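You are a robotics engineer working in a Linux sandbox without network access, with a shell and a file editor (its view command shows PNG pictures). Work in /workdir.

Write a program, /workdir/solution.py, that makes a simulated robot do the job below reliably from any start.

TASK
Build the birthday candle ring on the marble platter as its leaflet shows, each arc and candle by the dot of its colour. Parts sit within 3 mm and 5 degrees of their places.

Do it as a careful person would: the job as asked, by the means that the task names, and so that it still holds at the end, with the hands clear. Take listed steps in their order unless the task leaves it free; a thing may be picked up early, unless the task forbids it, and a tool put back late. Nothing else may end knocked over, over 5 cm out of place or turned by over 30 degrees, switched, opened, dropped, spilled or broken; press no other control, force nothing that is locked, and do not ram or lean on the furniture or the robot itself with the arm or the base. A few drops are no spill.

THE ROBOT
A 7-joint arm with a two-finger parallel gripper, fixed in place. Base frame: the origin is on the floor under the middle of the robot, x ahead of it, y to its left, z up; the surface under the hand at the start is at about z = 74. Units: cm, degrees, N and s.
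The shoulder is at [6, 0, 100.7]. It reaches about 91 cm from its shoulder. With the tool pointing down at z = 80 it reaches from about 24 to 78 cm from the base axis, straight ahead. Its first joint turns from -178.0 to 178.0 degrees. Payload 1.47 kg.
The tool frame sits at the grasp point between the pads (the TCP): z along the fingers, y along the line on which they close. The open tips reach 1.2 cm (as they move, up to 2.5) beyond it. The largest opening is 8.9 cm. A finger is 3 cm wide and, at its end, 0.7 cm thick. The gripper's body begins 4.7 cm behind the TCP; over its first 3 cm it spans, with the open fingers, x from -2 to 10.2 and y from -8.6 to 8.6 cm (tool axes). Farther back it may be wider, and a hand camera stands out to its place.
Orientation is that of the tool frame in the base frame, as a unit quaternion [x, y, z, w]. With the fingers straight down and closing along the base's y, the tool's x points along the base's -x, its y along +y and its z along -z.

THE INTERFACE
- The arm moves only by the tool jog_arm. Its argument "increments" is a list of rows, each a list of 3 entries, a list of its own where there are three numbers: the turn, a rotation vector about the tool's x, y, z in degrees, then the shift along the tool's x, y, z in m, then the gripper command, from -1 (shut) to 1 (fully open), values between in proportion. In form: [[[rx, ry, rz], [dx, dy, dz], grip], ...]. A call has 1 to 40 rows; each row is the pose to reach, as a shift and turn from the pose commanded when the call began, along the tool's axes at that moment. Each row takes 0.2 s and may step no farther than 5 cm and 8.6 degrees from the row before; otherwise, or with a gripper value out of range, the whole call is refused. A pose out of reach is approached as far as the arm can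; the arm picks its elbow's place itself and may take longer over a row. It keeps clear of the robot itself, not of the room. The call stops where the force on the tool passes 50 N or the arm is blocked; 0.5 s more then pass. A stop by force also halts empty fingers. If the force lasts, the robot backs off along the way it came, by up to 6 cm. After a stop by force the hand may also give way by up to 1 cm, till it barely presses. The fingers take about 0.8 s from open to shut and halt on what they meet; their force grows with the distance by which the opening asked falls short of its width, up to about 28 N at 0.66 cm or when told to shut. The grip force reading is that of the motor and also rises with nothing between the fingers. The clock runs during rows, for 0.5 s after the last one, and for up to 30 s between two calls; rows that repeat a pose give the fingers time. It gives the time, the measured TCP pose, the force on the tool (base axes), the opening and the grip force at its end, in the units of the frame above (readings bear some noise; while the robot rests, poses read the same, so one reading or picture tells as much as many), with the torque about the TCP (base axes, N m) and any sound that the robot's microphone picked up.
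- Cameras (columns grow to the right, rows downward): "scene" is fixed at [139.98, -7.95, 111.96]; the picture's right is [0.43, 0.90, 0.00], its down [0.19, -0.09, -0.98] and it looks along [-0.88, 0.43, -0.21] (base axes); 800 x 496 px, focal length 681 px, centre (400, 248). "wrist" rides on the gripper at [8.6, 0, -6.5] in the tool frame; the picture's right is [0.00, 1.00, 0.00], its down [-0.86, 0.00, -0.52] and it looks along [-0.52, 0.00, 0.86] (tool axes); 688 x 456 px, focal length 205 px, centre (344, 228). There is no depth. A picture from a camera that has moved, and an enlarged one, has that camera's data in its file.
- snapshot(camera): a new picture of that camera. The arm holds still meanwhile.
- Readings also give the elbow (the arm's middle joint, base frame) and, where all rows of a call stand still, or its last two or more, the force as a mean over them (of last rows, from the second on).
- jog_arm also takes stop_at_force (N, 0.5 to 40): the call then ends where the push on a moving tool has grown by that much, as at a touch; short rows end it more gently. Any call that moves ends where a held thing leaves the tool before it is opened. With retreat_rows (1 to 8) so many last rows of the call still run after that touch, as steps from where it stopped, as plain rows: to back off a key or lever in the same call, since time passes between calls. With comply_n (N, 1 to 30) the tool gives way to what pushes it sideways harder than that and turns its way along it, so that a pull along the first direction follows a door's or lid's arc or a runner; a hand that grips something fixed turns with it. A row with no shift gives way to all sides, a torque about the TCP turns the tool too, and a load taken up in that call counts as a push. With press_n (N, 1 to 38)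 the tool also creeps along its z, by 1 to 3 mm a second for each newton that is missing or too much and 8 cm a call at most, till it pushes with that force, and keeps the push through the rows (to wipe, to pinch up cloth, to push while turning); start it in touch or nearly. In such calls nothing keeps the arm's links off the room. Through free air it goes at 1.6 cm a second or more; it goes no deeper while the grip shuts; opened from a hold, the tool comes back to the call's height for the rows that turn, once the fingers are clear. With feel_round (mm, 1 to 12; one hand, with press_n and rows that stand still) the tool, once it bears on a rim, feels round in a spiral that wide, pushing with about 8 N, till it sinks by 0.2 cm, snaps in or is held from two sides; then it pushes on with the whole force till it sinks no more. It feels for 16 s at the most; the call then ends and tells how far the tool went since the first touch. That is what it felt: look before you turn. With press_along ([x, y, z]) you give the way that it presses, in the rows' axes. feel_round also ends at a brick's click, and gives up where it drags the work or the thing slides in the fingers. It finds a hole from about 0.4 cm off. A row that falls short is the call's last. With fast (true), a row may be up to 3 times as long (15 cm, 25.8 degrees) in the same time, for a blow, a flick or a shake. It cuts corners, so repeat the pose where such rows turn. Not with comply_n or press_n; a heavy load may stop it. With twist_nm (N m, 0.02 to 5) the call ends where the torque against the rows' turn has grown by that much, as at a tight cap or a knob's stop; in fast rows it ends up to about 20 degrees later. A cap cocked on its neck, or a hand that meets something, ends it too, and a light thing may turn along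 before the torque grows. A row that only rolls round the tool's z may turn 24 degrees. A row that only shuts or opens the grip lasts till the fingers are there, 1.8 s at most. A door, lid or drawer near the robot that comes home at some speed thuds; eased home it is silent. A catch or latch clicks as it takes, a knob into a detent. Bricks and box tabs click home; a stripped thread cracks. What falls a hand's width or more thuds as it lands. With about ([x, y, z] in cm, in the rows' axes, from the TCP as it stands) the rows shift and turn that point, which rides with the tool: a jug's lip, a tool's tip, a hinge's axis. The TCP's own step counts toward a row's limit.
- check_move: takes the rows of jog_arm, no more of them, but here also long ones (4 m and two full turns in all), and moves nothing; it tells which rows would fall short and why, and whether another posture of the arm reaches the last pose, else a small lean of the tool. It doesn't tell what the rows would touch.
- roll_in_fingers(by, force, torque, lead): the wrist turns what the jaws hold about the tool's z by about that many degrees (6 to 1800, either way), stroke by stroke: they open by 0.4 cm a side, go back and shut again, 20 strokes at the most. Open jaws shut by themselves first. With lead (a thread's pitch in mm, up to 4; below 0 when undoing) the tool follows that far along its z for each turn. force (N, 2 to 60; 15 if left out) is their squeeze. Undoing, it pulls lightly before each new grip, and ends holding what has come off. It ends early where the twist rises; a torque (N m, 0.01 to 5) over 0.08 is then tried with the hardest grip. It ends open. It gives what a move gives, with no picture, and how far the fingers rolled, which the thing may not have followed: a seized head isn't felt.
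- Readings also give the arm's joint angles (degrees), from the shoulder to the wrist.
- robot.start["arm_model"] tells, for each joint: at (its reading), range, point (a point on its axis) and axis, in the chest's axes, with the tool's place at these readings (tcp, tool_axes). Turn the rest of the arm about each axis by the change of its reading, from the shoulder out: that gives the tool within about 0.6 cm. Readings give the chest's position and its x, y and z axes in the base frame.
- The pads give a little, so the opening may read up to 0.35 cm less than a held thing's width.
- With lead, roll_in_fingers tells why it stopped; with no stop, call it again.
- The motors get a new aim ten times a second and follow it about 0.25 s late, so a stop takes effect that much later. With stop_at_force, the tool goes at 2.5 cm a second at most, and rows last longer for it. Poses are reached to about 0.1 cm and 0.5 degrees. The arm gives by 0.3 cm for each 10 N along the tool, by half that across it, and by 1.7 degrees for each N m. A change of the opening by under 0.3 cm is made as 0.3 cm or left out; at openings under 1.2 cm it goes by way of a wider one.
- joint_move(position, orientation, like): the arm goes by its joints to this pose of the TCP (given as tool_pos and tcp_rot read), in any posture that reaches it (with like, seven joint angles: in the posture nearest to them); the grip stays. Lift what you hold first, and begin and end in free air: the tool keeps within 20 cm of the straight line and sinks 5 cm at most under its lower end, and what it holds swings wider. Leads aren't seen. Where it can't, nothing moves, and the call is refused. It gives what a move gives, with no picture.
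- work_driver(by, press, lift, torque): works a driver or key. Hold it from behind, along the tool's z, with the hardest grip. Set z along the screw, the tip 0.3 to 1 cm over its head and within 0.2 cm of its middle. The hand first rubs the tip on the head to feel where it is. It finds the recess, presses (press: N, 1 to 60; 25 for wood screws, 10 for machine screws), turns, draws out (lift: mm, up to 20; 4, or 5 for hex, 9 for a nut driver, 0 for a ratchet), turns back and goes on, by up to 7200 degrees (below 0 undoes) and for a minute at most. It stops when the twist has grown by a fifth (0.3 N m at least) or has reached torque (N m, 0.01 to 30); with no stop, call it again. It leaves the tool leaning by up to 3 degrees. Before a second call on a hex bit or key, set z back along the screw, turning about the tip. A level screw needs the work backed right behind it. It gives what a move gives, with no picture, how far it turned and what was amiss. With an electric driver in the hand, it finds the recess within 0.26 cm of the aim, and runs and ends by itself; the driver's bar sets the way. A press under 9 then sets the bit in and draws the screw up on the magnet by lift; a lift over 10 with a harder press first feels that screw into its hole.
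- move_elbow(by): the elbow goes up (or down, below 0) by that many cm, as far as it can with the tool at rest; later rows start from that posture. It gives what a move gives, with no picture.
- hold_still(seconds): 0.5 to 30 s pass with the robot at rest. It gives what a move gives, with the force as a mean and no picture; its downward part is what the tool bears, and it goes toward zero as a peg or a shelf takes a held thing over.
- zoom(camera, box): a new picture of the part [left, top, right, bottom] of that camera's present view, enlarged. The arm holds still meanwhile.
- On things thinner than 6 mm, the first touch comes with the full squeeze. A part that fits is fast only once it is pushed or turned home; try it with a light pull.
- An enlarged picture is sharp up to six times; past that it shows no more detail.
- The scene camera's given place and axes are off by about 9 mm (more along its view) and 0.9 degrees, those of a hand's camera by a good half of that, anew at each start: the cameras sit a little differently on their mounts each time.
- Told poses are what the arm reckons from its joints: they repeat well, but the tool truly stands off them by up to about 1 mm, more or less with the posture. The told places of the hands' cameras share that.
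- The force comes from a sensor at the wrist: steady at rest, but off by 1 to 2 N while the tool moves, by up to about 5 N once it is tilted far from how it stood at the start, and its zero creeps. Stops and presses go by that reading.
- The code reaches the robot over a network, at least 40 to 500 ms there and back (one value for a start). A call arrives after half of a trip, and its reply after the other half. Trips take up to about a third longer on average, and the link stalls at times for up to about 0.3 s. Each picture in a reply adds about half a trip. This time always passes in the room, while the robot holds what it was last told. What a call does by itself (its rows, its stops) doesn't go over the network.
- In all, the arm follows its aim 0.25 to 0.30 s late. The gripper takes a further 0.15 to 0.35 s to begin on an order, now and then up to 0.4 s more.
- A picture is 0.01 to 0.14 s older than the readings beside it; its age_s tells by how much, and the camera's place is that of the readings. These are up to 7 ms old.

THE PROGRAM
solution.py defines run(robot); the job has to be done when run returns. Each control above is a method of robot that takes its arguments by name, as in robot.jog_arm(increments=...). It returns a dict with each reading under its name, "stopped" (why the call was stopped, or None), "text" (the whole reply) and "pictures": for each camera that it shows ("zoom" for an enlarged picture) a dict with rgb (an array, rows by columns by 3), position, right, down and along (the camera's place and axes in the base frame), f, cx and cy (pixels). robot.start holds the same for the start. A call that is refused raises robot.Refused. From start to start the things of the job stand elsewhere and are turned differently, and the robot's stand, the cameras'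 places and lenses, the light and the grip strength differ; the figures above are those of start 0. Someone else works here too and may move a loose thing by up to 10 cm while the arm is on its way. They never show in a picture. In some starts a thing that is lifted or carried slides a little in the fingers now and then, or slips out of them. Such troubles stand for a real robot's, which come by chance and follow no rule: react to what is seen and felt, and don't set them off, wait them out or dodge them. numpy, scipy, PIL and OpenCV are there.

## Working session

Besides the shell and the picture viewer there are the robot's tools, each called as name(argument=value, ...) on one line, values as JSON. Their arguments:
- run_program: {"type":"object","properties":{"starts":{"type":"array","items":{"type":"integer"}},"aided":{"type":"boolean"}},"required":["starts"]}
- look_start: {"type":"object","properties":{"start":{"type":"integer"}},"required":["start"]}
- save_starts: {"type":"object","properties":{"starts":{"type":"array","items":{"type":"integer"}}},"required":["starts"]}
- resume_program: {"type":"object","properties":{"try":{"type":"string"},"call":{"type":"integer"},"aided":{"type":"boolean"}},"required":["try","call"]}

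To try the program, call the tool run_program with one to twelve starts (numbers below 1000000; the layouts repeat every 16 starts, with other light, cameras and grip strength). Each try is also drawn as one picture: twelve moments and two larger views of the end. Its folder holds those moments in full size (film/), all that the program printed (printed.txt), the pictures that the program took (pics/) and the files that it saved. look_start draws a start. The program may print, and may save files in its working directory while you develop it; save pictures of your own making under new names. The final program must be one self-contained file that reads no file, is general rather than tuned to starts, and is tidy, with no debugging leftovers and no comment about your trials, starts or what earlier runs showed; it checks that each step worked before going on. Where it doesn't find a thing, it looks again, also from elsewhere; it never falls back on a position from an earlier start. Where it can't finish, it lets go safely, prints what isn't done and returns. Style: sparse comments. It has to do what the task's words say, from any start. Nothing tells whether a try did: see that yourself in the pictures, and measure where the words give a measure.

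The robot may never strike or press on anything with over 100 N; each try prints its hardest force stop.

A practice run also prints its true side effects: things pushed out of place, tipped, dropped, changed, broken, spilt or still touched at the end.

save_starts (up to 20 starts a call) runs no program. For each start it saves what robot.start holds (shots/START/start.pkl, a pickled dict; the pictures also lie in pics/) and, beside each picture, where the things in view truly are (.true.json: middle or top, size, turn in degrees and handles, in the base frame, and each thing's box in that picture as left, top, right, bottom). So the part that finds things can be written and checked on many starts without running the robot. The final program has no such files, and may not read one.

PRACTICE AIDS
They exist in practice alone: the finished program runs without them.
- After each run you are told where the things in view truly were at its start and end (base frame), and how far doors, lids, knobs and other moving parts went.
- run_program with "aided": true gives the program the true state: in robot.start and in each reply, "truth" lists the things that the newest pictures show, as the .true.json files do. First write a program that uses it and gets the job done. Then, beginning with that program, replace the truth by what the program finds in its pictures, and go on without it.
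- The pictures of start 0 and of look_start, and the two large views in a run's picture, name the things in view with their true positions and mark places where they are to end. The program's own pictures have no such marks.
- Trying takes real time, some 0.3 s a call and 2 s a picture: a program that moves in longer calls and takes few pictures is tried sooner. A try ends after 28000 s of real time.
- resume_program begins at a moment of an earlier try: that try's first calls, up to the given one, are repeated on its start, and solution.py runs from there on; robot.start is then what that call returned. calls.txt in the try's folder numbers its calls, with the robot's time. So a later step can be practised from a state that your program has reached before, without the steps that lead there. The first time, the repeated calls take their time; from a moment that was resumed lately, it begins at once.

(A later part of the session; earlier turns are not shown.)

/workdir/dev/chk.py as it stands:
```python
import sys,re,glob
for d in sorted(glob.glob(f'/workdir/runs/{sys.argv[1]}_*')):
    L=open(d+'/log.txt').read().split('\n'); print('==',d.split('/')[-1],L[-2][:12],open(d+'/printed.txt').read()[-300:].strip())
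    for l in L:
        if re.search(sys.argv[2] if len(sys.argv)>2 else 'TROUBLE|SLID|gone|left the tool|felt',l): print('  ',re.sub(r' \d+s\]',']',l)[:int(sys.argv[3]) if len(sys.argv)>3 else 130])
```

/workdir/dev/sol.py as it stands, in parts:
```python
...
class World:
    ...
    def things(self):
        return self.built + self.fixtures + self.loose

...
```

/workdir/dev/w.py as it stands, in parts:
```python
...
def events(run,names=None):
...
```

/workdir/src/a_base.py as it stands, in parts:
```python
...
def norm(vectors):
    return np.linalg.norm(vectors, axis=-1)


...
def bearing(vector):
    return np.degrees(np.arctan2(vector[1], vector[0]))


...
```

```bash
cd /workdir && f() { sed 's/ [0-9]*s\]/]/' | cut -c1-170; }; grep -B9 'did not close' runs/021_start37/log.txt | f; grep -m2 'found <red arc' runs/021_start37/log.txt | f; echo; awk -F'[][ ]' '$2>=440 && $2<=505' runs/021_start45/log.txt | grep -vE 'joints|route|swung|platter was' | f
```

```text
[102] hold 4.37 0 1.21 1.23 [0.01,-0.01,-0.01]r[-0.3,0.0,0.0] 
[104] pushed [-0.02,-0.0,0.02] [-0.5,-1.9,5.5]
[110] swung [74,6,1,111,0,63,0] [75,6,0,111,0,63,0] [-0.04,-0.02,-0.04]r[-0.2,-0.1,-0.2]
[111] sits ('arc', 'yellow') 0.90 0.01 0.38
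[113] PLAN <red arc [6.3,46.46,74.07] t0.0 b45> ('arc', 'red') 6.10 5.89 [0.0,86.0] [0.0,57.0]
[115] joints [76,25,14,111,-8,45,-80] [8.81,16.81,125.09] [6.98,54.03,81.72]
[117] look <red arc [6.32,46.44,74.07] t0.0 b45> 0.85 [0.02,-0.02,-0.0]
[120] at grasp [-0.04,0.07,0.01]r[0.0,0.1,0.2] [0.3,-0.1,0.3]
[121] gap 0.00 [0.27,-0.18,0.41]
[121] TROUBLE [('arc', 'red')] the fingers did not close on the part
[83] found <red arc [6.3,46.46,74.07] t0.0 b45> 0.93 0
[167] found <red arc [-0.64,46.5,74.07] t0.0 b52> 0.94 0

[442] at grasp [0.02,-0.03,0.06]r[0.1,-0.1,0.0] [0.3,0.5,-0.3]
[443] gap 1.60 [0.07,0.6,-0.16]
[445] gripped [0.01,-0.01,0.0]r[-0.0,0.0,0.0]
[449] platter 0.68 [0.04,-0.02,-0.0]
[450] host [-0.01,0.01,0.0]
[452] hold 1.60 0 1.05 1.10 [-0.02,-0.01,0.02]r[0.0,0.0,0.0] 
[454] STOP stopped in row 7: the force on the tool changed by as much as was asked; the commanded pose now lies on the row's line, as far along as the tool got [-0.5,0.8,
[454] pushed [0.05,0.03,1.18] [-0.5,0.8,0.0]
[455] STOP stopped in row 4: the force on the tool changed by as much as was asked; the commanded pose now lies on the row's line, as far along as the tool got [0.0,0.5,-
[455] pushed [0.04,0.03,1.15] [0.0,0.5,-0.4]
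[456] felt [-0.17,0.17,-0.01] [0.02,-0.21,6.68] [5.6, 3.2, 8.0] [-0.26, 0.17, -0.01]
[463] sits ('cup', 'green') 0.93 0.22 0.15
[465] PLAN <yellow cup [21.72,-34.42,74.01] t0.0 b157> ('cup', 'red') 5.62 3.10 [0.0,-3.0] [0.0,-0.0]
[469] look <yellow cup [21.75,-34.43,74.01] t0.0 b58> 0.91 [0.03,-0.01,-0.0]
[472] at grasp [-0.01,0.02,0.01]r[-0.1,0.1,0.1] [0.1,0.4,-0.4]
[473] gap 1.56 [-0.14,0.56,-0.22]
[475] gripped [-0.01,-0.02,-0.0]r[0.0,0.0,0.0]
[479] platter 0.75 [-0.07,0.02,-0.0]
[480] host [0.02,-0.02,-0.0]
[482] hold 1.56 0 0.93 0.99 [-0.01,-0.0,0.03]r[-0.0,-0.7,0.0] 
[484] pushed [0.05,-0.04,0.01] [-2.0,2.1,5.7]
[491] sits ('cup', 'red') 0.91 0.12 0.22
[493] PLAN <yellow cup [28.92,-24.7,74.01] t0.0 b165> ('cup', 'yellow') 4.69 3.10 [0.0,2.0] [0.0,-13.0]
[497] look <yellow cup [28.88,-24.68,74.01] t0.0 b106> 0.90 [-0.04,0.02,-0.0]
[500] at grasp [0.0,-0.02,-0.0]r[0.1,-0.0,0.2] [0.0,0.4,-0.2]
[501] gap 1.52 [0.08,0.5,-0.25]
[503] gripped [-0.03,-0.01,0.0]r[-0.0,0.0,0.0]
[505] STOP stopped in row 5: the held thing left the tool; the commanded pose is now the measured one [0.0,0.6,-0.4]
[505] TROUBLE [('cup', 'yellow')] stopped in row 5: the held thing left the tool; the commanded pose is now the measured one
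```

```bash
cd /workdir/dev && export OMP_NUM_THREADS=1 OPENBLAS_NUM_THREADS=1 && cat > t32.py <<'E'
from w import *
import sys
for run in sorted(glob.glob('/workdir/runs/'+sys.argv[1])):
  r=run.split('/')[-1]; out=[]; P=None
  for e in events(r,['seat','scene']):
    if e.name=='scene': P=e.things[1].pose; continue
    p=e.others[1].pose; out.append((*(p-P)[:2,3],bearing(p[:3,0])-bearing(P[:3,0])))
  o=np.array(out); print(r,'yaw',np.round(o[:,2],1),'xy max',np.round(norm(o[:,:2]).max(),2))
E
python3 t32.py '021*'; python3 t32.py '015*'
```

```text
021_start28 yaw [-0.2 -0.   0.3  0.3  0.1 -0.2 -0.1 -0.2  0.2 -0.1 -0.1 -0.2 -0.1  0.1] xy max 0.13
021_start37 yaw [-0.1 -0.3 -0.2 -0.1 -0.2 -0.1  0.  -0.3 -0.   0.   0.  -0.6 -0.4  0.1] xy max 0.12
021_start45 yaw [0.  0.  0.7 0.6 0.7 0.3 0.5 0.4 0.2 0.3 0.3 0.1 0.1 0.3] xy max 0.17
021_start47 yaw [-0.   0.1 -0.2  0.2  0.  -0.1  0.   0.1  0.1  0.5  0.4 -0.1 -0.1  0.3] xy max 0.1
015_start17 yaw [ 0.  -0.2 -0.4 -0.3 -0.4 -0.6 -0.3 -0.2 -0.1 -0.1 -0.3 -0.1 -0.   0.1] xy max 0.1
015_start19 yaw [ 0.  -0.2 -0.1 -0.2 -0.3 -0.5 -0.2 -0.2 -0.  -0.   0.1 -0.4 -0.3  0.2] xy max 0.09
015_start21 yaw [-0.  -0.2  0.1 -0.1 -0.2 -0.3 -0.1 -0.1 -0.1 -0.  -0.2 -0.4 -0.5  0. ] xy max 0.11
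015_start26 yaw [-0.2 -0.1 -0.2 -0.  -0.3 -0.5 -0.3  0.1 -0.1  0.1  0.  -0.5 -0.4  0. ] xy max 0.12
015_start29 yaw [-0.  -0.1  0.   0.2  0.2 -0.2 -0.1  0.2  0.2  0.2 -0.1 -0.3 -0.4 -0.1] xy max 0.22
015_start31 yaw [ 0.  -0.1 -0.3 -0.  -0.5 -0.5 -0.3  0.1 -0.   0.  -0.4 -0.2 -0.1] xy max 0.15
```

run_program(starts=[32,33,34,35,36,38,39,40])

```text
start 32: the program ran to its end; ended at 983 s after 585 calls; force stops 0; side effects: none; picture: runs/022_start32/film.png
truly, at the start (base frame, cm): round marble platter middle [32.5, 47.5, 75.7], turned 0.0 degrees; red wooden arc middle [9.1, 49.3, 75.0], turned 44.0 degrees; brass candle cup middle [48.5, 27.7, 75.4], turned 75.0 degrees; red candle middle [55.3, 38.3, 80.0], turned 0.0 degrees; yellow wooden arc middle [11.4, 31.9, 75.0], turned 48.0 degrees; brass candle cup middle [54.8, 27.6, 75.4], turned -18.0 degrees; yellow candle middle [55.3, 47.5, 80.0], turned 0.0 degrees; green wooden arc middle [7.2, 55.9, 75.0], turned 57.0 degrees; brass candle cup middle [61.1, 30.4, 75.4], turned -69.0 degrees; green candle middle [55.3, 33.7, 80.0], turned 0.0 degrees; blue wooden arc middle [11.1, 38.0, 75.0], turned 45.0 degrees; brass candle cup middle [47.4, 62.8, 75.4], turned -169.0 degrees; blue candle middle [55.3, 42.9, 80.0], turned 0.0 degrees; toadstool stem middle [54.2, 62.3, 76.9], turned -81.0 degrees; toadstool hat middle [41.1, 30.3, 75.2], turned 115.0 degrees
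truly, at the end (base frame, cm): round marble platter middle [32.5, 47.5, 75.7], turned 0.0 degrees; red wooden arc middle [36.8, 52.4, 77.0], turned 0.0 degrees; brass candle cup middle [27.1, 53.0, 78.0], turned 81.0 degrees; red candle middle [38.1, 52.9, 82.5], turned 7.0 degrees; yellow wooden arc middle [27.6, 51.8, 77.0], turned 90.0 degrees; brass candle cup middle [27.2, 42.2, 78.0], turned -23.0 degrees; yellow candle middle [27.1, 53.1, 82.5], turned 15.0 degrees; green wooden arc middle [28.3, 42.7, 77.0], turned 180.0 degrees; brass candle cup middle [38.0, 42.2, 78.0], turned -114.0 degrees; green candle middle [27.1, 42.2, 82.5], turned 17.0 degrees; blue wooden arc middle [37.5, 43.3, 77.0], turned -90.0 degrees; brass candle cup middle [38.1, 52.9, 78.0], turned -166.0 degrees; blue candle middle [38.0, 42.2, 82.5], turned 8.0 degrees; toadstool stem middle [32.6, 47.5, 79.0], turned -66.0 degrees; toadstool hat middle [32.5, 47.5, 82.3], turned 137.0 degrees; candle rack middle [52.5, 43.0, 75.0], turned 0.0 degrees

start 33: the program ran to its end; ended at 723 s after 522 calls; force stops 0; side effects: none; picture: runs/022_start33/film.png
truly, at the start (base frame, cm): round marble platter middle [22.5, 52.5, 75.7], turned 0.0 degrees; red wooden arc middle [0.9, 52.9, 75.0], turned 45.0 degrees; brass candle cup middle [16.5, 35.1, 75.4], turned 10.0 degrees; red candle middle [44.0, 42.1, 80.0], turned -3.0 degrees; yellow wooden arc middle [0.3, 37.1, 75.0], turned 44.0 degrees; brass candle cup middle [34.5, 30.6, 75.4], turned 174.0 degrees; yellow candle middle [44.5, 51.2, 80.0], turned -3.0 degrees; green wooden arc middle [-1.9, 61.4, 75.0], turned 41.0 degrees; brass candle cup middle [37.2, 64.0, 75.4], turned 49.0 degrees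; green candle middle [43.7, 37.5, 80.0], turned -3.0 degrees; blue wooden arc middle [-1.6, 43.6, 75.0], turned 49.0 degrees; brass candle cup middle [48.7, 34.8, 75.4], turned 177.0 degrees; blue candle middle [44.3, 46.6, 80.0], turned -3.0 degrees; toadstool stem middle [24.2, 67.7, 76.9], turned 9.0 degrees; toadstool hat middle [23.7, 34.2, 75.2], turned 22.0 degrees; candle rack middle [41.5, 46.9, 75.0], turned -3.0 degrees
truly, at the end (base frame, cm): round marble platter middle [22.5, 52.5, 75.7], turned 0.0 degrees; red wooden arc middle [26.8, 57.4, 77.0], turned 0.0 degrees; brass candle cup middle [17.1, 58.1, 78.0], turned 19.0 degrees; red candle middle [27.9, 58.1, 82.5], turned 29.0 degrees; yellow wooden arc middle [17.6, 56.8, 77.0], turned 90.0 degrees; brass candle cup middle [17.1, 47.2, 78.0], turned -169.0 degrees; yellow candle middle [17.0, 58.1, 82.5], turned 17.0 degrees; green wooden arc middle [18.3, 47.7, 77.0], turned 180.0 degrees; brass candle cup middle [28.0, 58.0, 78.0], turned 54.0 degrees; green candle middle [17.1, 47.2, 82.5], turned 32.0 degrees; blue wooden arc middle [27.4, 48.3, 77.0], turned -90.0 degrees; brass candle cup middle [28.0, 47.2, 78.0], turned 90.0 degrees; blue candle middle [28.0, 47.2, 82.5], turned 9.0 degrees; toadstool stem middle [22.5, 52.6, 79.0], turned 48.0 degrees; toadstool hat middle [22.5, 52.6, 82.3], turned 31.0 degrees; candle rack middle [41.5, 46.9, 75.0], turned -3.0 degrees

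start 34: the program did not end by itself; ended at 725 s after 490 calls; force stops 0; side effects: cr cup0 on the floor; picture: runs/022_start34/film.png
truly, at the start (base frame, cm): round marble platter middle [29.6, 50.2, 75.7], turned 2.0 degrees; red wooden arc middle [4.1, 48.1, 75.0], turned 53.0 degrees; brass candle cup middle [48.9, 27.8, 75.4], turned 78.0 degrees; red candle middle [50.3, 38.3, 80.0], turned 0.0 degrees; yellow wooden arc middle [6.2, 32.3, 75.0], turned 45.0 degrees; brass candle cup middle [36.3, 35.3, 75.4], turned -39.0 degrees; yellow candle middle [50.3, 47.5, 80.0], turned 0.0 degrees; green wooden arc middle [5.9, 55.7, 75.0], turned 45.0 degrees; brass candle cup middle [44.5, 57.3, 75.4], turned -47.0 degrees; green candle middle [50.3, 33.7, 80.0], turned 0.0 degrees; blue wooden arc middle [6.5, 37.5, 75.0], turned 46.0 degrees; brass candle cup middle [37.9, 28.4, 75.4], turned -39.0 degrees; blue candle middle [50.3, 42.9, 80.0], turned 0.0 degrees; toadstool stem middle [52.6, 59.9, 76.9], turned 17.0 degrees; toadstool hat middle [23.2, 33.2, 75.2], turned -172.0 degrees; candle rack middle [47.5, 43.0, 75.0], turned 0.0 degrees
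truly, at the end (base frame, cm): round marble platter middle [29.6, 50.2, 75.7], turned 2.0 degrees; red wooden arc middle [33.6, 55.3, 77.0], turned 1.0 degrees; red candle middle [50.3, 38.3, 80.0], turned 0.0 degrees; yellow wooden arc middle [24.5, 54.4, 77.0], turned 91.0 degrees; brass candle cup middle [35.2, 45.0, 78.0], turned -27.0 degrees; yellow candle middle [50.3, 47.5, 80.0], turned 0.0 degrees; green wooden arc middle [25.4, 45.2, 77.0], turned -178.0 degrees; brass candle cup middle [34.8, 55.9, 78.0], turned -76.0 degrees; green candle middle [50.3, 33.7, 80.0], turned 0.0 degrees; blue wooden arc middle [34.6, 46.2, 77.0], turned -88.0 degrees; brass candle cup middle [24.3, 44.7, 78.0], turned -14.0 degrees; blue candle middle [50.3, 42.9, 80.0], turned 0.0 degrees; toadstool stem middle [29.6, 50.3, 79.0], turned 25.0 degrees; toadstool hat middle [29.6, 50.3, 82.3], turned -179.0 degrees; candle ring leaflet middle [22.6, 78.4, 87.3], turned 11.0 degrees; candle rack middle [47.5, 43.0, 75.0], turned 0.0 degrees

start 35: the program ran to its end; ended at 709 s after 519 calls; force stops 0; side effects: none; picture: runs/022_start35/film.png
truly, at the start (base frame, cm): round marble platter middle [17.4, 49.2, 75.7], turned -1.0 degrees; red wooden arc middle [-7.2, 47.9, 75.0], turned 57.0 degrees; brass candle cup middle [23.9, 32.7, 75.4], turned -5.0 degrees; red candle middle [40.3, 38.3, 80.0], turned 0.0 degrees; yellow wooden arc middle [-3.2, 31.8, 75.0], turned 42.0 degrees; brass candle cup middle [45.0, 44.1, 75.4], turned -127.0 degrees; yellow candle middle [40.3, 47.5, 80.0], turned 0.0 degrees; green wooden arc middle [-5.6, 56.4, 75.0], turned 43.0 degrees; brass candle cup middle [44.9, 26.6, 75.4], turned 59.0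 degrees; green candle middle [40.3, 33.7, 80.0], turned 0.0 degrees; blue wooden arc middle [-7.1, 39.0, 75.0], turned 43.0 degrees; brass candle cup middle [32.8, 60.2, 75.4], turned -31.0 degrees; blue candle middle [40.3, 42.9, 80.0], turned 0.0 degrees; toadstool stem middle [35.0, 26.4, 76.9], turned -118.0 degrees; toadstool hat middle [9.8, 32.3, 75.2], turned 66.0 degrees; candle rack middle [37.5, 43.0, 75.0], turned 0.0 degrees
truly, at the end (base frame, cm): round marble platter middle [17.4, 49.2, 75.7], turned -1.0 degrees; red wooden arc middle [21.8, 54.1, 77.0], turned -1.0 degrees; brass candle cup middle [12.1, 54.9, 78.0], turned 22.0 degrees; red candle middle [23.0, 54.7, 82.5], turned 26.0 degrees; yellow wooden arc middle [12.6, 53.7, 77.0], turned 89.0 degrees; brass candle cup middle [22.8, 43.8, 78.0], turned 142.0 degrees; yellow candle middle [12.1, 54.9, 82.5], turned 39.0 degrees; green wooden arc middle [13.1, 44.5, 77.0], turned 178.0 degrees; brass candle cup middle [12.0, 44.0, 78.0], turned 44.0 degrees; green candle middle [12.0, 44.0, 82.5], turned 25.0 degrees; blue wooden arc middle [22.3, 44.9, 77.0], turned -91.0 degrees; brass candle cup middle [23.0, 54.7, 78.0], turned -32.0 degrees; blue candle middle [22.8, 43.8, 82.5], turned 21.0 degrees; toadstool stem middle [17.4, 49.3, 79.0], turned -125.0 degrees; toadstool hat middle [17.5, 49.3, 82.3], turned 66.0 degrees; candle rack middle [37.5, 43.0, 75.0], turned 0.0 degrees

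start 36: the program ran to its end; ended at 726 s after 577 calls; force stops 0; side effects: none; picture: runs/022_start36/film.png
truly, at the start (base frame, cm): round marble platter middle [40.8, -31.8, 75.7], turned -86.0 degrees; red wooden arc middle [43.0, -6.0, 75.0], turned -74.0 degrees; brass candle cup middle [56.7, -50.9, 75.4], turned -60.0 degrees; red candle middle [33.3, -55.3, 80.0], turned -90.0 degrees; yellow wooden arc middle [27.6, -10.6, 75.0], turned -41.0 degrees; brass candle cup middle [23.6, -39.3, 75.4], turned -95.0 degrees; yellow candle middle [42.5, -55.3, 80.0], turned -90.0 degrees; green wooden arc middle [52.5, -7.5, 75.0], turned -34.0 degrees; brass candle cup middle [37.9, -49.7, 76.0], turned -90.0 degrees; green candle middle [28.7, -55.3, 80.0], turned -90.0 degrees; blue wooden arc middle [35.1, -11.2, 75.0], turned -45.0 degrees; brass candle cup middle [21.9, -46.3, 75.4], turned -39.0 degrees; blue candle middle [37.9, -55.3, 80.0], turned -90.0 degrees; toadstool stem middle [56.8, -43.4, 76.9], turned 76.0 degrees; toadstool hat middle [24.6, -24.5, 75.2], turned -86.0 degrees; candle ring leaflet middle [73.7, -32.2, 87.3], turned -94.0 degrees
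truly, at the end (base frame, cm): round marble platter middle [40.8, -31.8, 75.7], turned -86.0 degrees; red wooden arc middle [46.1, -35.6, 77.0], turned -86.0 degrees; brass candle cup middle [46.7, -36.9, 78.0], turned -92.0 degrees; red candle middle [46.7, -36.9, 82.5], turned -103.0 degrees; yellow wooden arc middle [44.7, -26.6, 77.0], turned 4.0 degrees; brass candle cup middle [45.9, -26.1, 78.0], turned -74.0 degrees; yellow candle middle [45.9, -26.1, 82.5], turned -97.0 degrees; green wooden arc middle [35.7, -27.9, 77.0], turned 94.0 degrees; brass candle cup middle [35.8, -37.7, 78.0], turned -53.0 degrees; green candle middle [35.1, -26.8, 82.5], turned -90.0 degrees; blue wooden arc middle [36.9, -37.0, 77.0], turned -176.0 degrees; brass candle cup middle [35.1, -26.8, 78.0], turned -8.0 degrees; blue candle middle [35.7, -37.7, 82.5], turned -98.0 degrees; toadstool stem middle [40.9, -31.8, 79.0], turned 79.0 degrees; toadstool hat middle [40.8, -31.8, 82.3], turned -69.0 degrees; candle rack middle [38.0, -52.5, 75.0], turned -90.0 degrees

start 38: the program ran to its end; ended at 636 s after 525 calls; force stops 0; side effects: none; picture: runs/022_start38/film.png
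truly, at the start (base frame, cm): round marble platter middle [39.5, -32.7, 75.7], turned -90.0 degrees; red wooden arc middle [45.6, -10.1, 75.0], turned -43.0 degrees; brass candle cup middle [41.7, -60.5, 75.4], turned 46.0 degrees; red candle middle [34.4, -54.5, 80.0], turned -85.0 degrees; yellow wooden arc middle [27.5, -9.4, 75.0], turned -52.0 degrees; brass candle cup middle [34.3, -60.5, 75.4], turned 38.0 degrees; yellow candle middle [43.6, -53.8, 80.0], turned -85.0 degrees; green wooden arc middle [52.1, -12.2, 75.0], turned -48.0 degrees; brass candle cup middle [22.9, -55.6, 75.4], turned -116.0 degrees; green candle middle [29.9, -54.9, 80.0], turned -85.0 degrees; blue wooden arc middle [35.8, -9.4, 75.0], turned -31.0 degrees; brass candle cup middle [56.6, -39.6, 75.4], turned -129.0 degrees; blue candle middle [39.0, -54.2, 80.0], turned -85.0 degrees; toadstool stem middle [55.6, -46.2, 76.9], turned 52.0 degrees; toadstool hat middle [22.9, -37.4, 75.2], turned -69.0 degrees
truly, at the end (base frame, cm): round marble platter middle [39.5, -32.7, 75.7], turned -90.0 degrees; red wooden arc middle [44.4, -37.0, 77.0], turned -90.0 degrees; brass candle cup middle [45.0, -38.2, 78.0], turned 1.0 degrees; red candle middle [45.0, -38.2, 82.5], turned -82.0 degrees; yellow wooden arc middle [43.8, -27.8, 77.0], turned 1.0 degrees; brass candle cup middle [34.1, -38.2, 78.0], turned 46.0 degrees; yellow candle middle [45.1, -27.2, 82.5], turned -75.0 degrees; green wooden arc middle [34.6, -28.5, 77.0], turned 90.0 degrees; brass candle cup middle [34.1, -27.3, 78.0], turned -127.0 degrees; green candle middle [34.2, -27.3, 82.5], turned -87.0 degrees; blue wooden arc middle [35.2, -37.6, 77.0], turned -180.0 degrees; brass candle cup middle [45.0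, -27.2, 78.0], turned -142.0 degrees; blue candle middle [34.1, -38.2, 82.5], turned -71.0 degrees; toadstool stem middle [39.5, -32.7, 79.0], turned 51.0 degrees; toadstool hat middle [39.6, -32.7, 82.3], turned -50.0 degrees; candle rack middle [38.9, -51.4, 75.0], turned -85.0 degrees

start 39: the program ran to its end; ended at 729 s after 575 calls; force stops 0; side effects: none; picture: runs/022_start39/film.png
truly, at the start (base frame, cm): round marble platter middle [40.1, -33.6, 75.7], turned -86.0 degrees; red wooden arc middle [44.5, -10.6, 75.0], turned -59.0 degrees; brass candle cup middle [23.3, -46.4, 75.4], turned 58.0 degrees; red candle middle [33.3, -55.3, 80.0], turned -90.0 degrees; yellow wooden arc middle [28.0, -9.3, 75.0], turned -52.0 degrees; brass candle cup middle [59.4, -50.5, 75.4], turned 176.0 degrees; yellow candle middle [42.5, -55.3, 80.0], turned -90.0 degrees; green wooden arc middle [50.9, -9.7, 75.0], turned -32.0 degrees; brass candle cup middle [24.0, -40.3, 75.4], turned 135.0 degrees; green candle middle [28.7, -55.3, 80.0], turned -90.0 degrees; blue wooden arc middle [34.1, -11.0, 75.0], turned -53.0 degrees; brass candle cup middle [55.9, -38.4, 75.4], turned -136.0 degrees; blue candle middle [37.9, -55.3, 80.0], turned -90.0 degrees; toadstool stem middle [54.2, -60.5, 76.9], turned 62.0 degrees; toadstool hat middle [23.2, -32.0, 75.2], turned 167.0 degrees
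truly, at the end (base frame, cm): round marble platter middle [40.1, -33.6, 75.7], turned -86.0 degrees; red wooden arc middle [45.2, -37.6, 77.0], turned -86.0 degrees; brass candle cup middle [35.0, -39.4, 78.0], turned 67.0 degrees; red candle middle [45.8, -38.8, 82.5], turned -92.0 degrees; yellow wooden arc middle [44.0, -28.5, 77.0], turned 4.0 degrees; brass candle cup middle [45.8, -38.8, 78.0], turned -151.0 degrees; yellow candle middle [45.3, -27.9, 82.5], turned -81.0 degrees; green wooden arc middle [34.9, -29.7, 77.0], turned 93.0 degrees; brass candle cup middle [34.2, -28.5, 78.0], turned 170.0 degrees; green candle middle [34.2, -28.5, 82.5], turned -73.0 degrees; blue wooden arc middle [36.2, -38.8, 77.0], turned -176.0 degrees; brass candle cup middle [45.3, -27.9, 78.0], turned -143.0 degrees; blue candle middle [35.1, -39.4, 82.5], turned -90.0 degrees; toadstool stem middle [40.1, -33.7, 79.0], turned 50.0 degrees; toadstool hat middle [40.1, -33.7, 82.3], turned -179.0 degrees; candle rack middle [38.0, -52.5, 75.0], turned -90.0 degrees

start 40: the program ran to its end; ended at 772 s after 525 calls; force stops 0; side effects: none; picture: runs/022_start40/film.png
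truly, at the start (base frame, cm): round marble platter middle [31.5, 48.3, 75.7], turned 3.0 degrees; red wooden arc middle [10.8, 47.9, 75.0], turned 45.0 degrees; brass candle cup middle [38.7, 30.6, 75.4], turned -38.0 degrees; red candle middle [55.3, 38.3, 80.0], turned 0.0 degrees; yellow wooden arc middle [10.6, 32.2, 75.0], turned 42.0 degrees; brass candle cup middle [60.3, 37.8, 75.4], turned -96.0 degrees; yellow candle middle [55.3, 47.5, 80.0], turned 0.0 degrees; green wooden arc middle [8.5, 55.7, 75.0], turned 50.0 degrees; brass candle cup middle [59.8, 26.9, 75.4], turned 32.0 degrees; green candle middle [55.3, 33.7, 80.0], turned 0.0 degrees; blue wooden arc middle [9.7, 38.5, 75.0], turned 39.0 degrees; brass candle cup middle [58.4, 59.7, 75.4], turned -23.0 degrees; blue candle middle [55.3, 42.9, 80.0], turned 0.0 degrees; toadstool stem middle [54.6, 66.8, 76.9], turned 32.0 degrees; toadstool hat middle [27.0, 31.1, 75.2], turned -17.0 degrees; candle ring leaflet middle [28.7, 78.8, 87.3], turned -10.0 degrees
truly, at the end (base frame, cm): round marble platter middle [31.5, 48.3, 75.7], turned 3.0 degrees; red wooden arc middle [35.5, 53.5, 77.0], turned 3.0 degrees; brass candle cup middle [25.9, 53.5, 78.0], turned -1.0 degrees; red candle middle [36.8, 54.1, 82.5], turned 5.0 degrees; yellow wooden arc middle [26.4, 52.3, 77.0], turned 93.0 degrees; brass candle cup middle [37.3, 43.3, 78.0], turned 148.0 degrees; yellow candle middle [26.0, 53.5, 82.5], turned 14.0 degrees; green wooden arc middle [27.6, 43.3, 77.0], turned -177.0 degrees; brass candle cup middle [26.5, 42.7, 78.0], turned -11.0 degrees; green candle middle [26.5, 42.7, 82.5], turned 3.0 degrees; blue wooden arc middle [36.7, 44.4, 77.0], turned -87.0 degrees; brass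 candle cup middle [36.8, 54.1, 78.0], turned -21.0 degrees; blue candle middle [37.3, 43.3, 82.5], turned 3.0 degrees; toadstool stem middle [31.6, 48.4, 79.0], turned 32.0 degrees; toadstool hat middle [31.6, 48.4, 82.3], turned -12.0 degrees; candle rack middle [52.5, 43.0, 75.0], turned 0.0 degrees
```

```bash
cd /workdir && f() { sed 's/ [0-9]*s\]/]/' | cut -c1-190; }; tail -25 runs/022_start34/printed.txt; tail -4 runs/022_start34/calls.txt; grep -nE 'TROUBLE' runs/022_start34/log.txt | f; tail -32 runs/022_start34/log.txt | grep -v swung | f; python3 dev/chk.py 022 'TROUBLE|gone|felt' 120
```

```text
487 720.7 s snapshot
488 723.5 s joint_move
489 724.8 s hold_still
490 725.1 s snapshot
150:[290] TROUBLE [('cup', 'yellow')] stopped in row 6: the held thing left the tool; the commanded pose is now the measured one
210:[394] TROUBLE [('cup', 'yellow')] the part is not to be seen
238:[447] TROUBLE [('cup', 'yellow')] the part is not to be seen
[447] tracked 0.81 [29.57,50.28,74.02]r[-0.0,0.0,136.8]
[447] sits ('cup', 'green') 0.92 0.03 0.40
[447] sits ('cup', 'blue') 0.92 0.02 0.48
[447] sits ('cup', 'red') 0.88 0.02 0.26
[447] sits ('hat', None) 0.83 0.06 0.58
[447] sits ('arc', 'yellow') 0.81 0.02 0.64
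[447] leaflet 268 [21.61,75.8,87.27] 10.88 36.78
[447] found <wood rack [47.46,42.96,74.02] t0.0 b52> 0.90 0
[447] found <yellow candle [50.41,47.5,74.57] t0.7 b-163> 0.97 0
[447] found <red candle [50.36,38.25,74.57] t0.5 b166> 0.98 0
[447] found <blue candle [50.33,42.86,74.57] t0.1 b-176> 1.00 0
[447] found <green candle [50.32,33.65,74.57] t0.2 b145> 0.95 0
[447] TROUBLE [('cup', 'yellow')] the part is not to be seen
== 022_start32 [584 122s] s 
   [98] TROUBLE [('arc', 'yellow')] stopped in row 8: the held thing left the tool; the commanded pose is now the measured 
== 022_start33 [521 100s] s 
   [133] felt [-0.01,-0.13,-0.04] [0.12,-1.43,6.08] [0.1, -0.1, 0.1] [-0.09, -0.16, -0.85]
== 022_start34 [488 96s] sw 
   [290] TROUBLE [('cup', 'yellow')] stopped in row 6: the held thing left the tool; the commanded pose is now the measured
   [394] TROUBLE [('cup', 'yellow')] the part is not to be seen
   [447] TROUBLE [('cup', 'yellow')] the part is not to be seen
== 022_start35 [518 101s] s 
== 022_start36 [576 114s] s 
   [117] TROUBLE [('arc', 'red')] the part is not where it was seen
   [214] felt [-0.09,0.13,-0.05] [-0.92,1.4,5.58] [0.4, -0.3, 0.8] [-0.06, 0.09, -1.21]
== 022_start38 [524 113s] s 
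== 022_start39 [574 114s] s 
   [309] TROUBLE [('cup', 'blue')] the part is not where it was seen
== 022_start40 [524 102s] s 
   [160] felt [-0.16,-0.08,-0.09] [-0.06,-1.83,6.62] [0.7, 0.1, 0.2] [-0.21, -0.12, -1.11]
```

View /workdir/runs/022_start34/film.png

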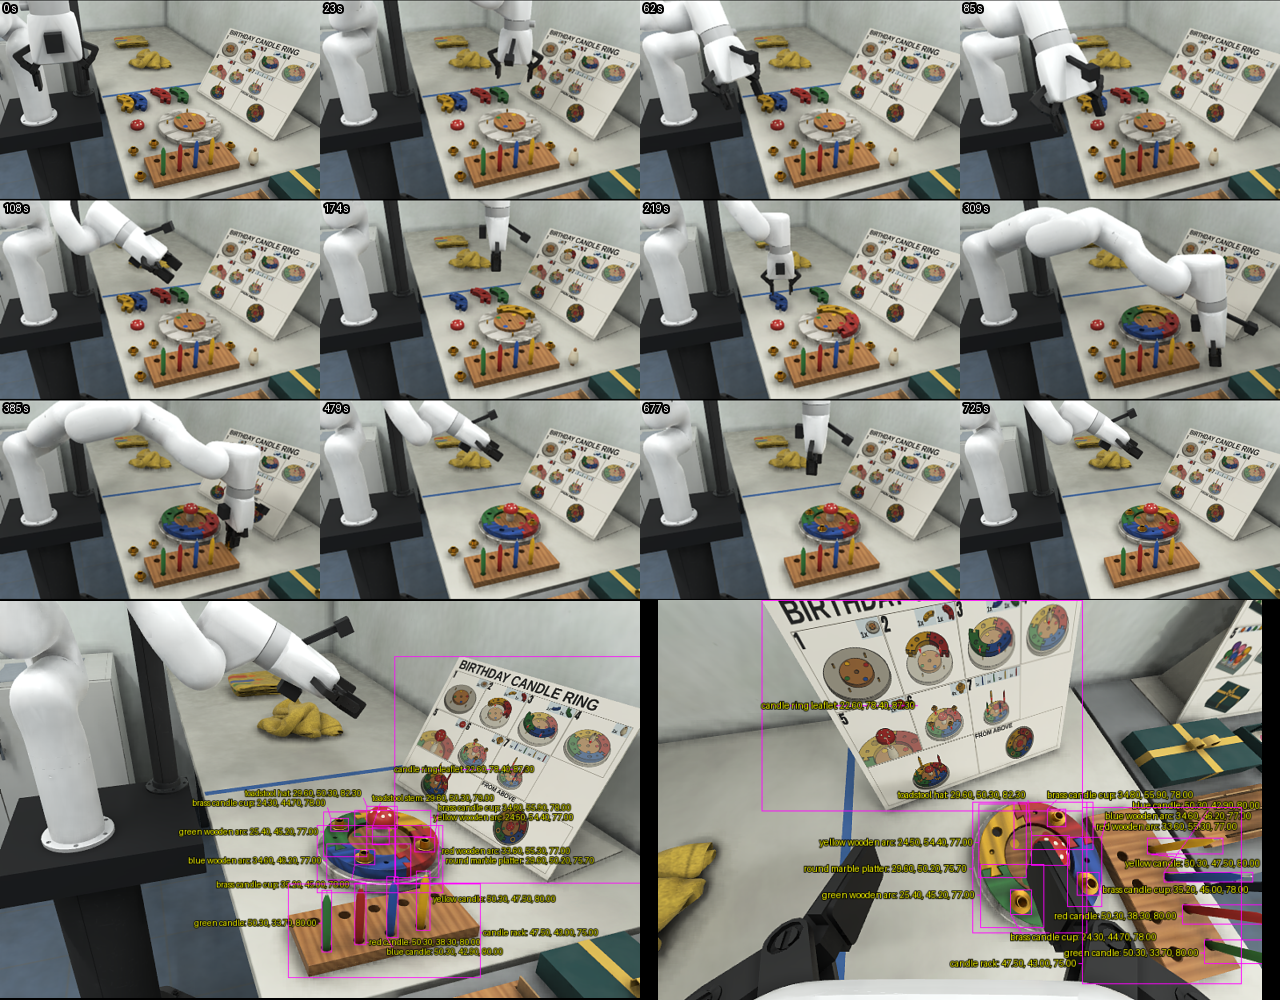

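```bash
cd /workdir && f() { sed 's/ [0-9]*s\]/]/' | cut -c1-190; }; ls -la runs/022_start34 | head -12; ls runs/022_start34/pics | grep png | sort -n | tail -32 | tr '\n' ' '; echo; free -m; cat /sys/fs/cgroup/memory.max /sys/fs/cgroup/memory.events /sys/fs/cgroup/memory.peak 2>/dev/null; dmesg 2>/dev/null | tail -3; df -h /workdir /tmp | cat; awk -F'[][ ]' '$2>=276 && $2<=292' runs/022_start34/log.txt | f; ls -l --time-style=full-iso runs/022_*/log.txt | awk '{print $7,$9}'
```

```text
total 1884
drwxr-xr-x  4 agent agent    4096 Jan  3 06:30 .
drwxr-xr-x 67 agent agent    4096 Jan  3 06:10 ..
-rw-r--r--  1 agent agent   10171 Jan  1  1970 calls.txt
drwxr-xr-x  2 agent agent    4096 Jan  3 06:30 film
-rw-r--r--  1 agent agent 1771335 Jan  1  1970 film.png
-rw-r--r--  1 agent agent   17611 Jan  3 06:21 log.txt
drwxr-xr-x  2 agent agent   12288 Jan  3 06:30 pics
-rw-r--r--  1 agent agent       0 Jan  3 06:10 printed.txt
-rw-r--r--  1 agent agent   90577 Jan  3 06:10 solution.py
457_wrist.png 460_wrist.png 463_wrist.png 466_wrist.png 467_zoom.png 470_wrist.png 471_zoom.png 474_wrist.png 475_zoom.png 478_wrist.png 482_wrist.png 483_zoom.png 486_wrist.png 487_zoom.png 490_wrist.png 491_zoom.png 503_wrist.png 506_wrist.png 509_wrist.png 512_wrist.png 515_wrist.png 518_wrist.png 521_wrist.png 522_zoom.png 523_zoom.png 526_wrist.png 527_zoom.png 531_wrist.png 532_zoom.png 533_zoom.png 536_wrist.png 539_wrist.png 
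               total        used        free      shared  buff/cache   available
Mem:            3984         365        2948          13         905        3618
Swap:              0           0           0
Filesystem      Size  Used Avail Use% Mounted on
/dev/vda        252G  9.3G   72G  12% /
/dev/vda        252G  9.3G   72G  12% /
[276] sits ('cup', 'red') 0.92 0.08 0.21
[278] PLAN <yellow cup [48.85,27.78,74.02] t0.0 b-10> ('cup', 'blue') 5.22 3.10 [0.0,78.0] [0.0,-4.0]
[280] joints [42,19,-10,119,5,43,-81] [17.2,8.91,126.8] [49.06,27.22,82.36]
[282] look <yellow cup [48.8,27.81,74.02] t0.0 b-72> 0.87 [-0.06,0.03,-0.0]
[285] at grasp [-0.01,0.0,-0.0]r[0.0,-0.0,-0.2] [-0.4,1.3,0.1]
[286] gap 1.52 [-0.47,1.1,0.02]
[288] gripped [-0.02,-0.02,0.0]r[-0.0,0.0,0.0]
[288] route [4,6,6,6,6,6,6,6,6,6,6,6]
[290] STOP stopped in row 6: the held thing left the tool; the commanded pose is now the measured one [-0.1,1.1,0.3]
[290] TROUBLE [('cup', 'yellow')] stopped in row 6: the held thing left the tool; the commanded pose is now the measured one
06:34:07.348111812 runs/022_start32/log.txt
06:31:02.892102994 runs/022_start33/log.txt
06:21:09.528074627 runs/022_start34/log.txt
06:31:12.388103448 runs/022_start35/log.txt
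06:31:19.376103782 runs/022_start36/log.txt
06:30:14.452100678 runs/022_start38/log.txt
06:31:17.960103714 runs/022_start39/log.txt
06:32:16.572106516 runs/022_start40/log.txt
```

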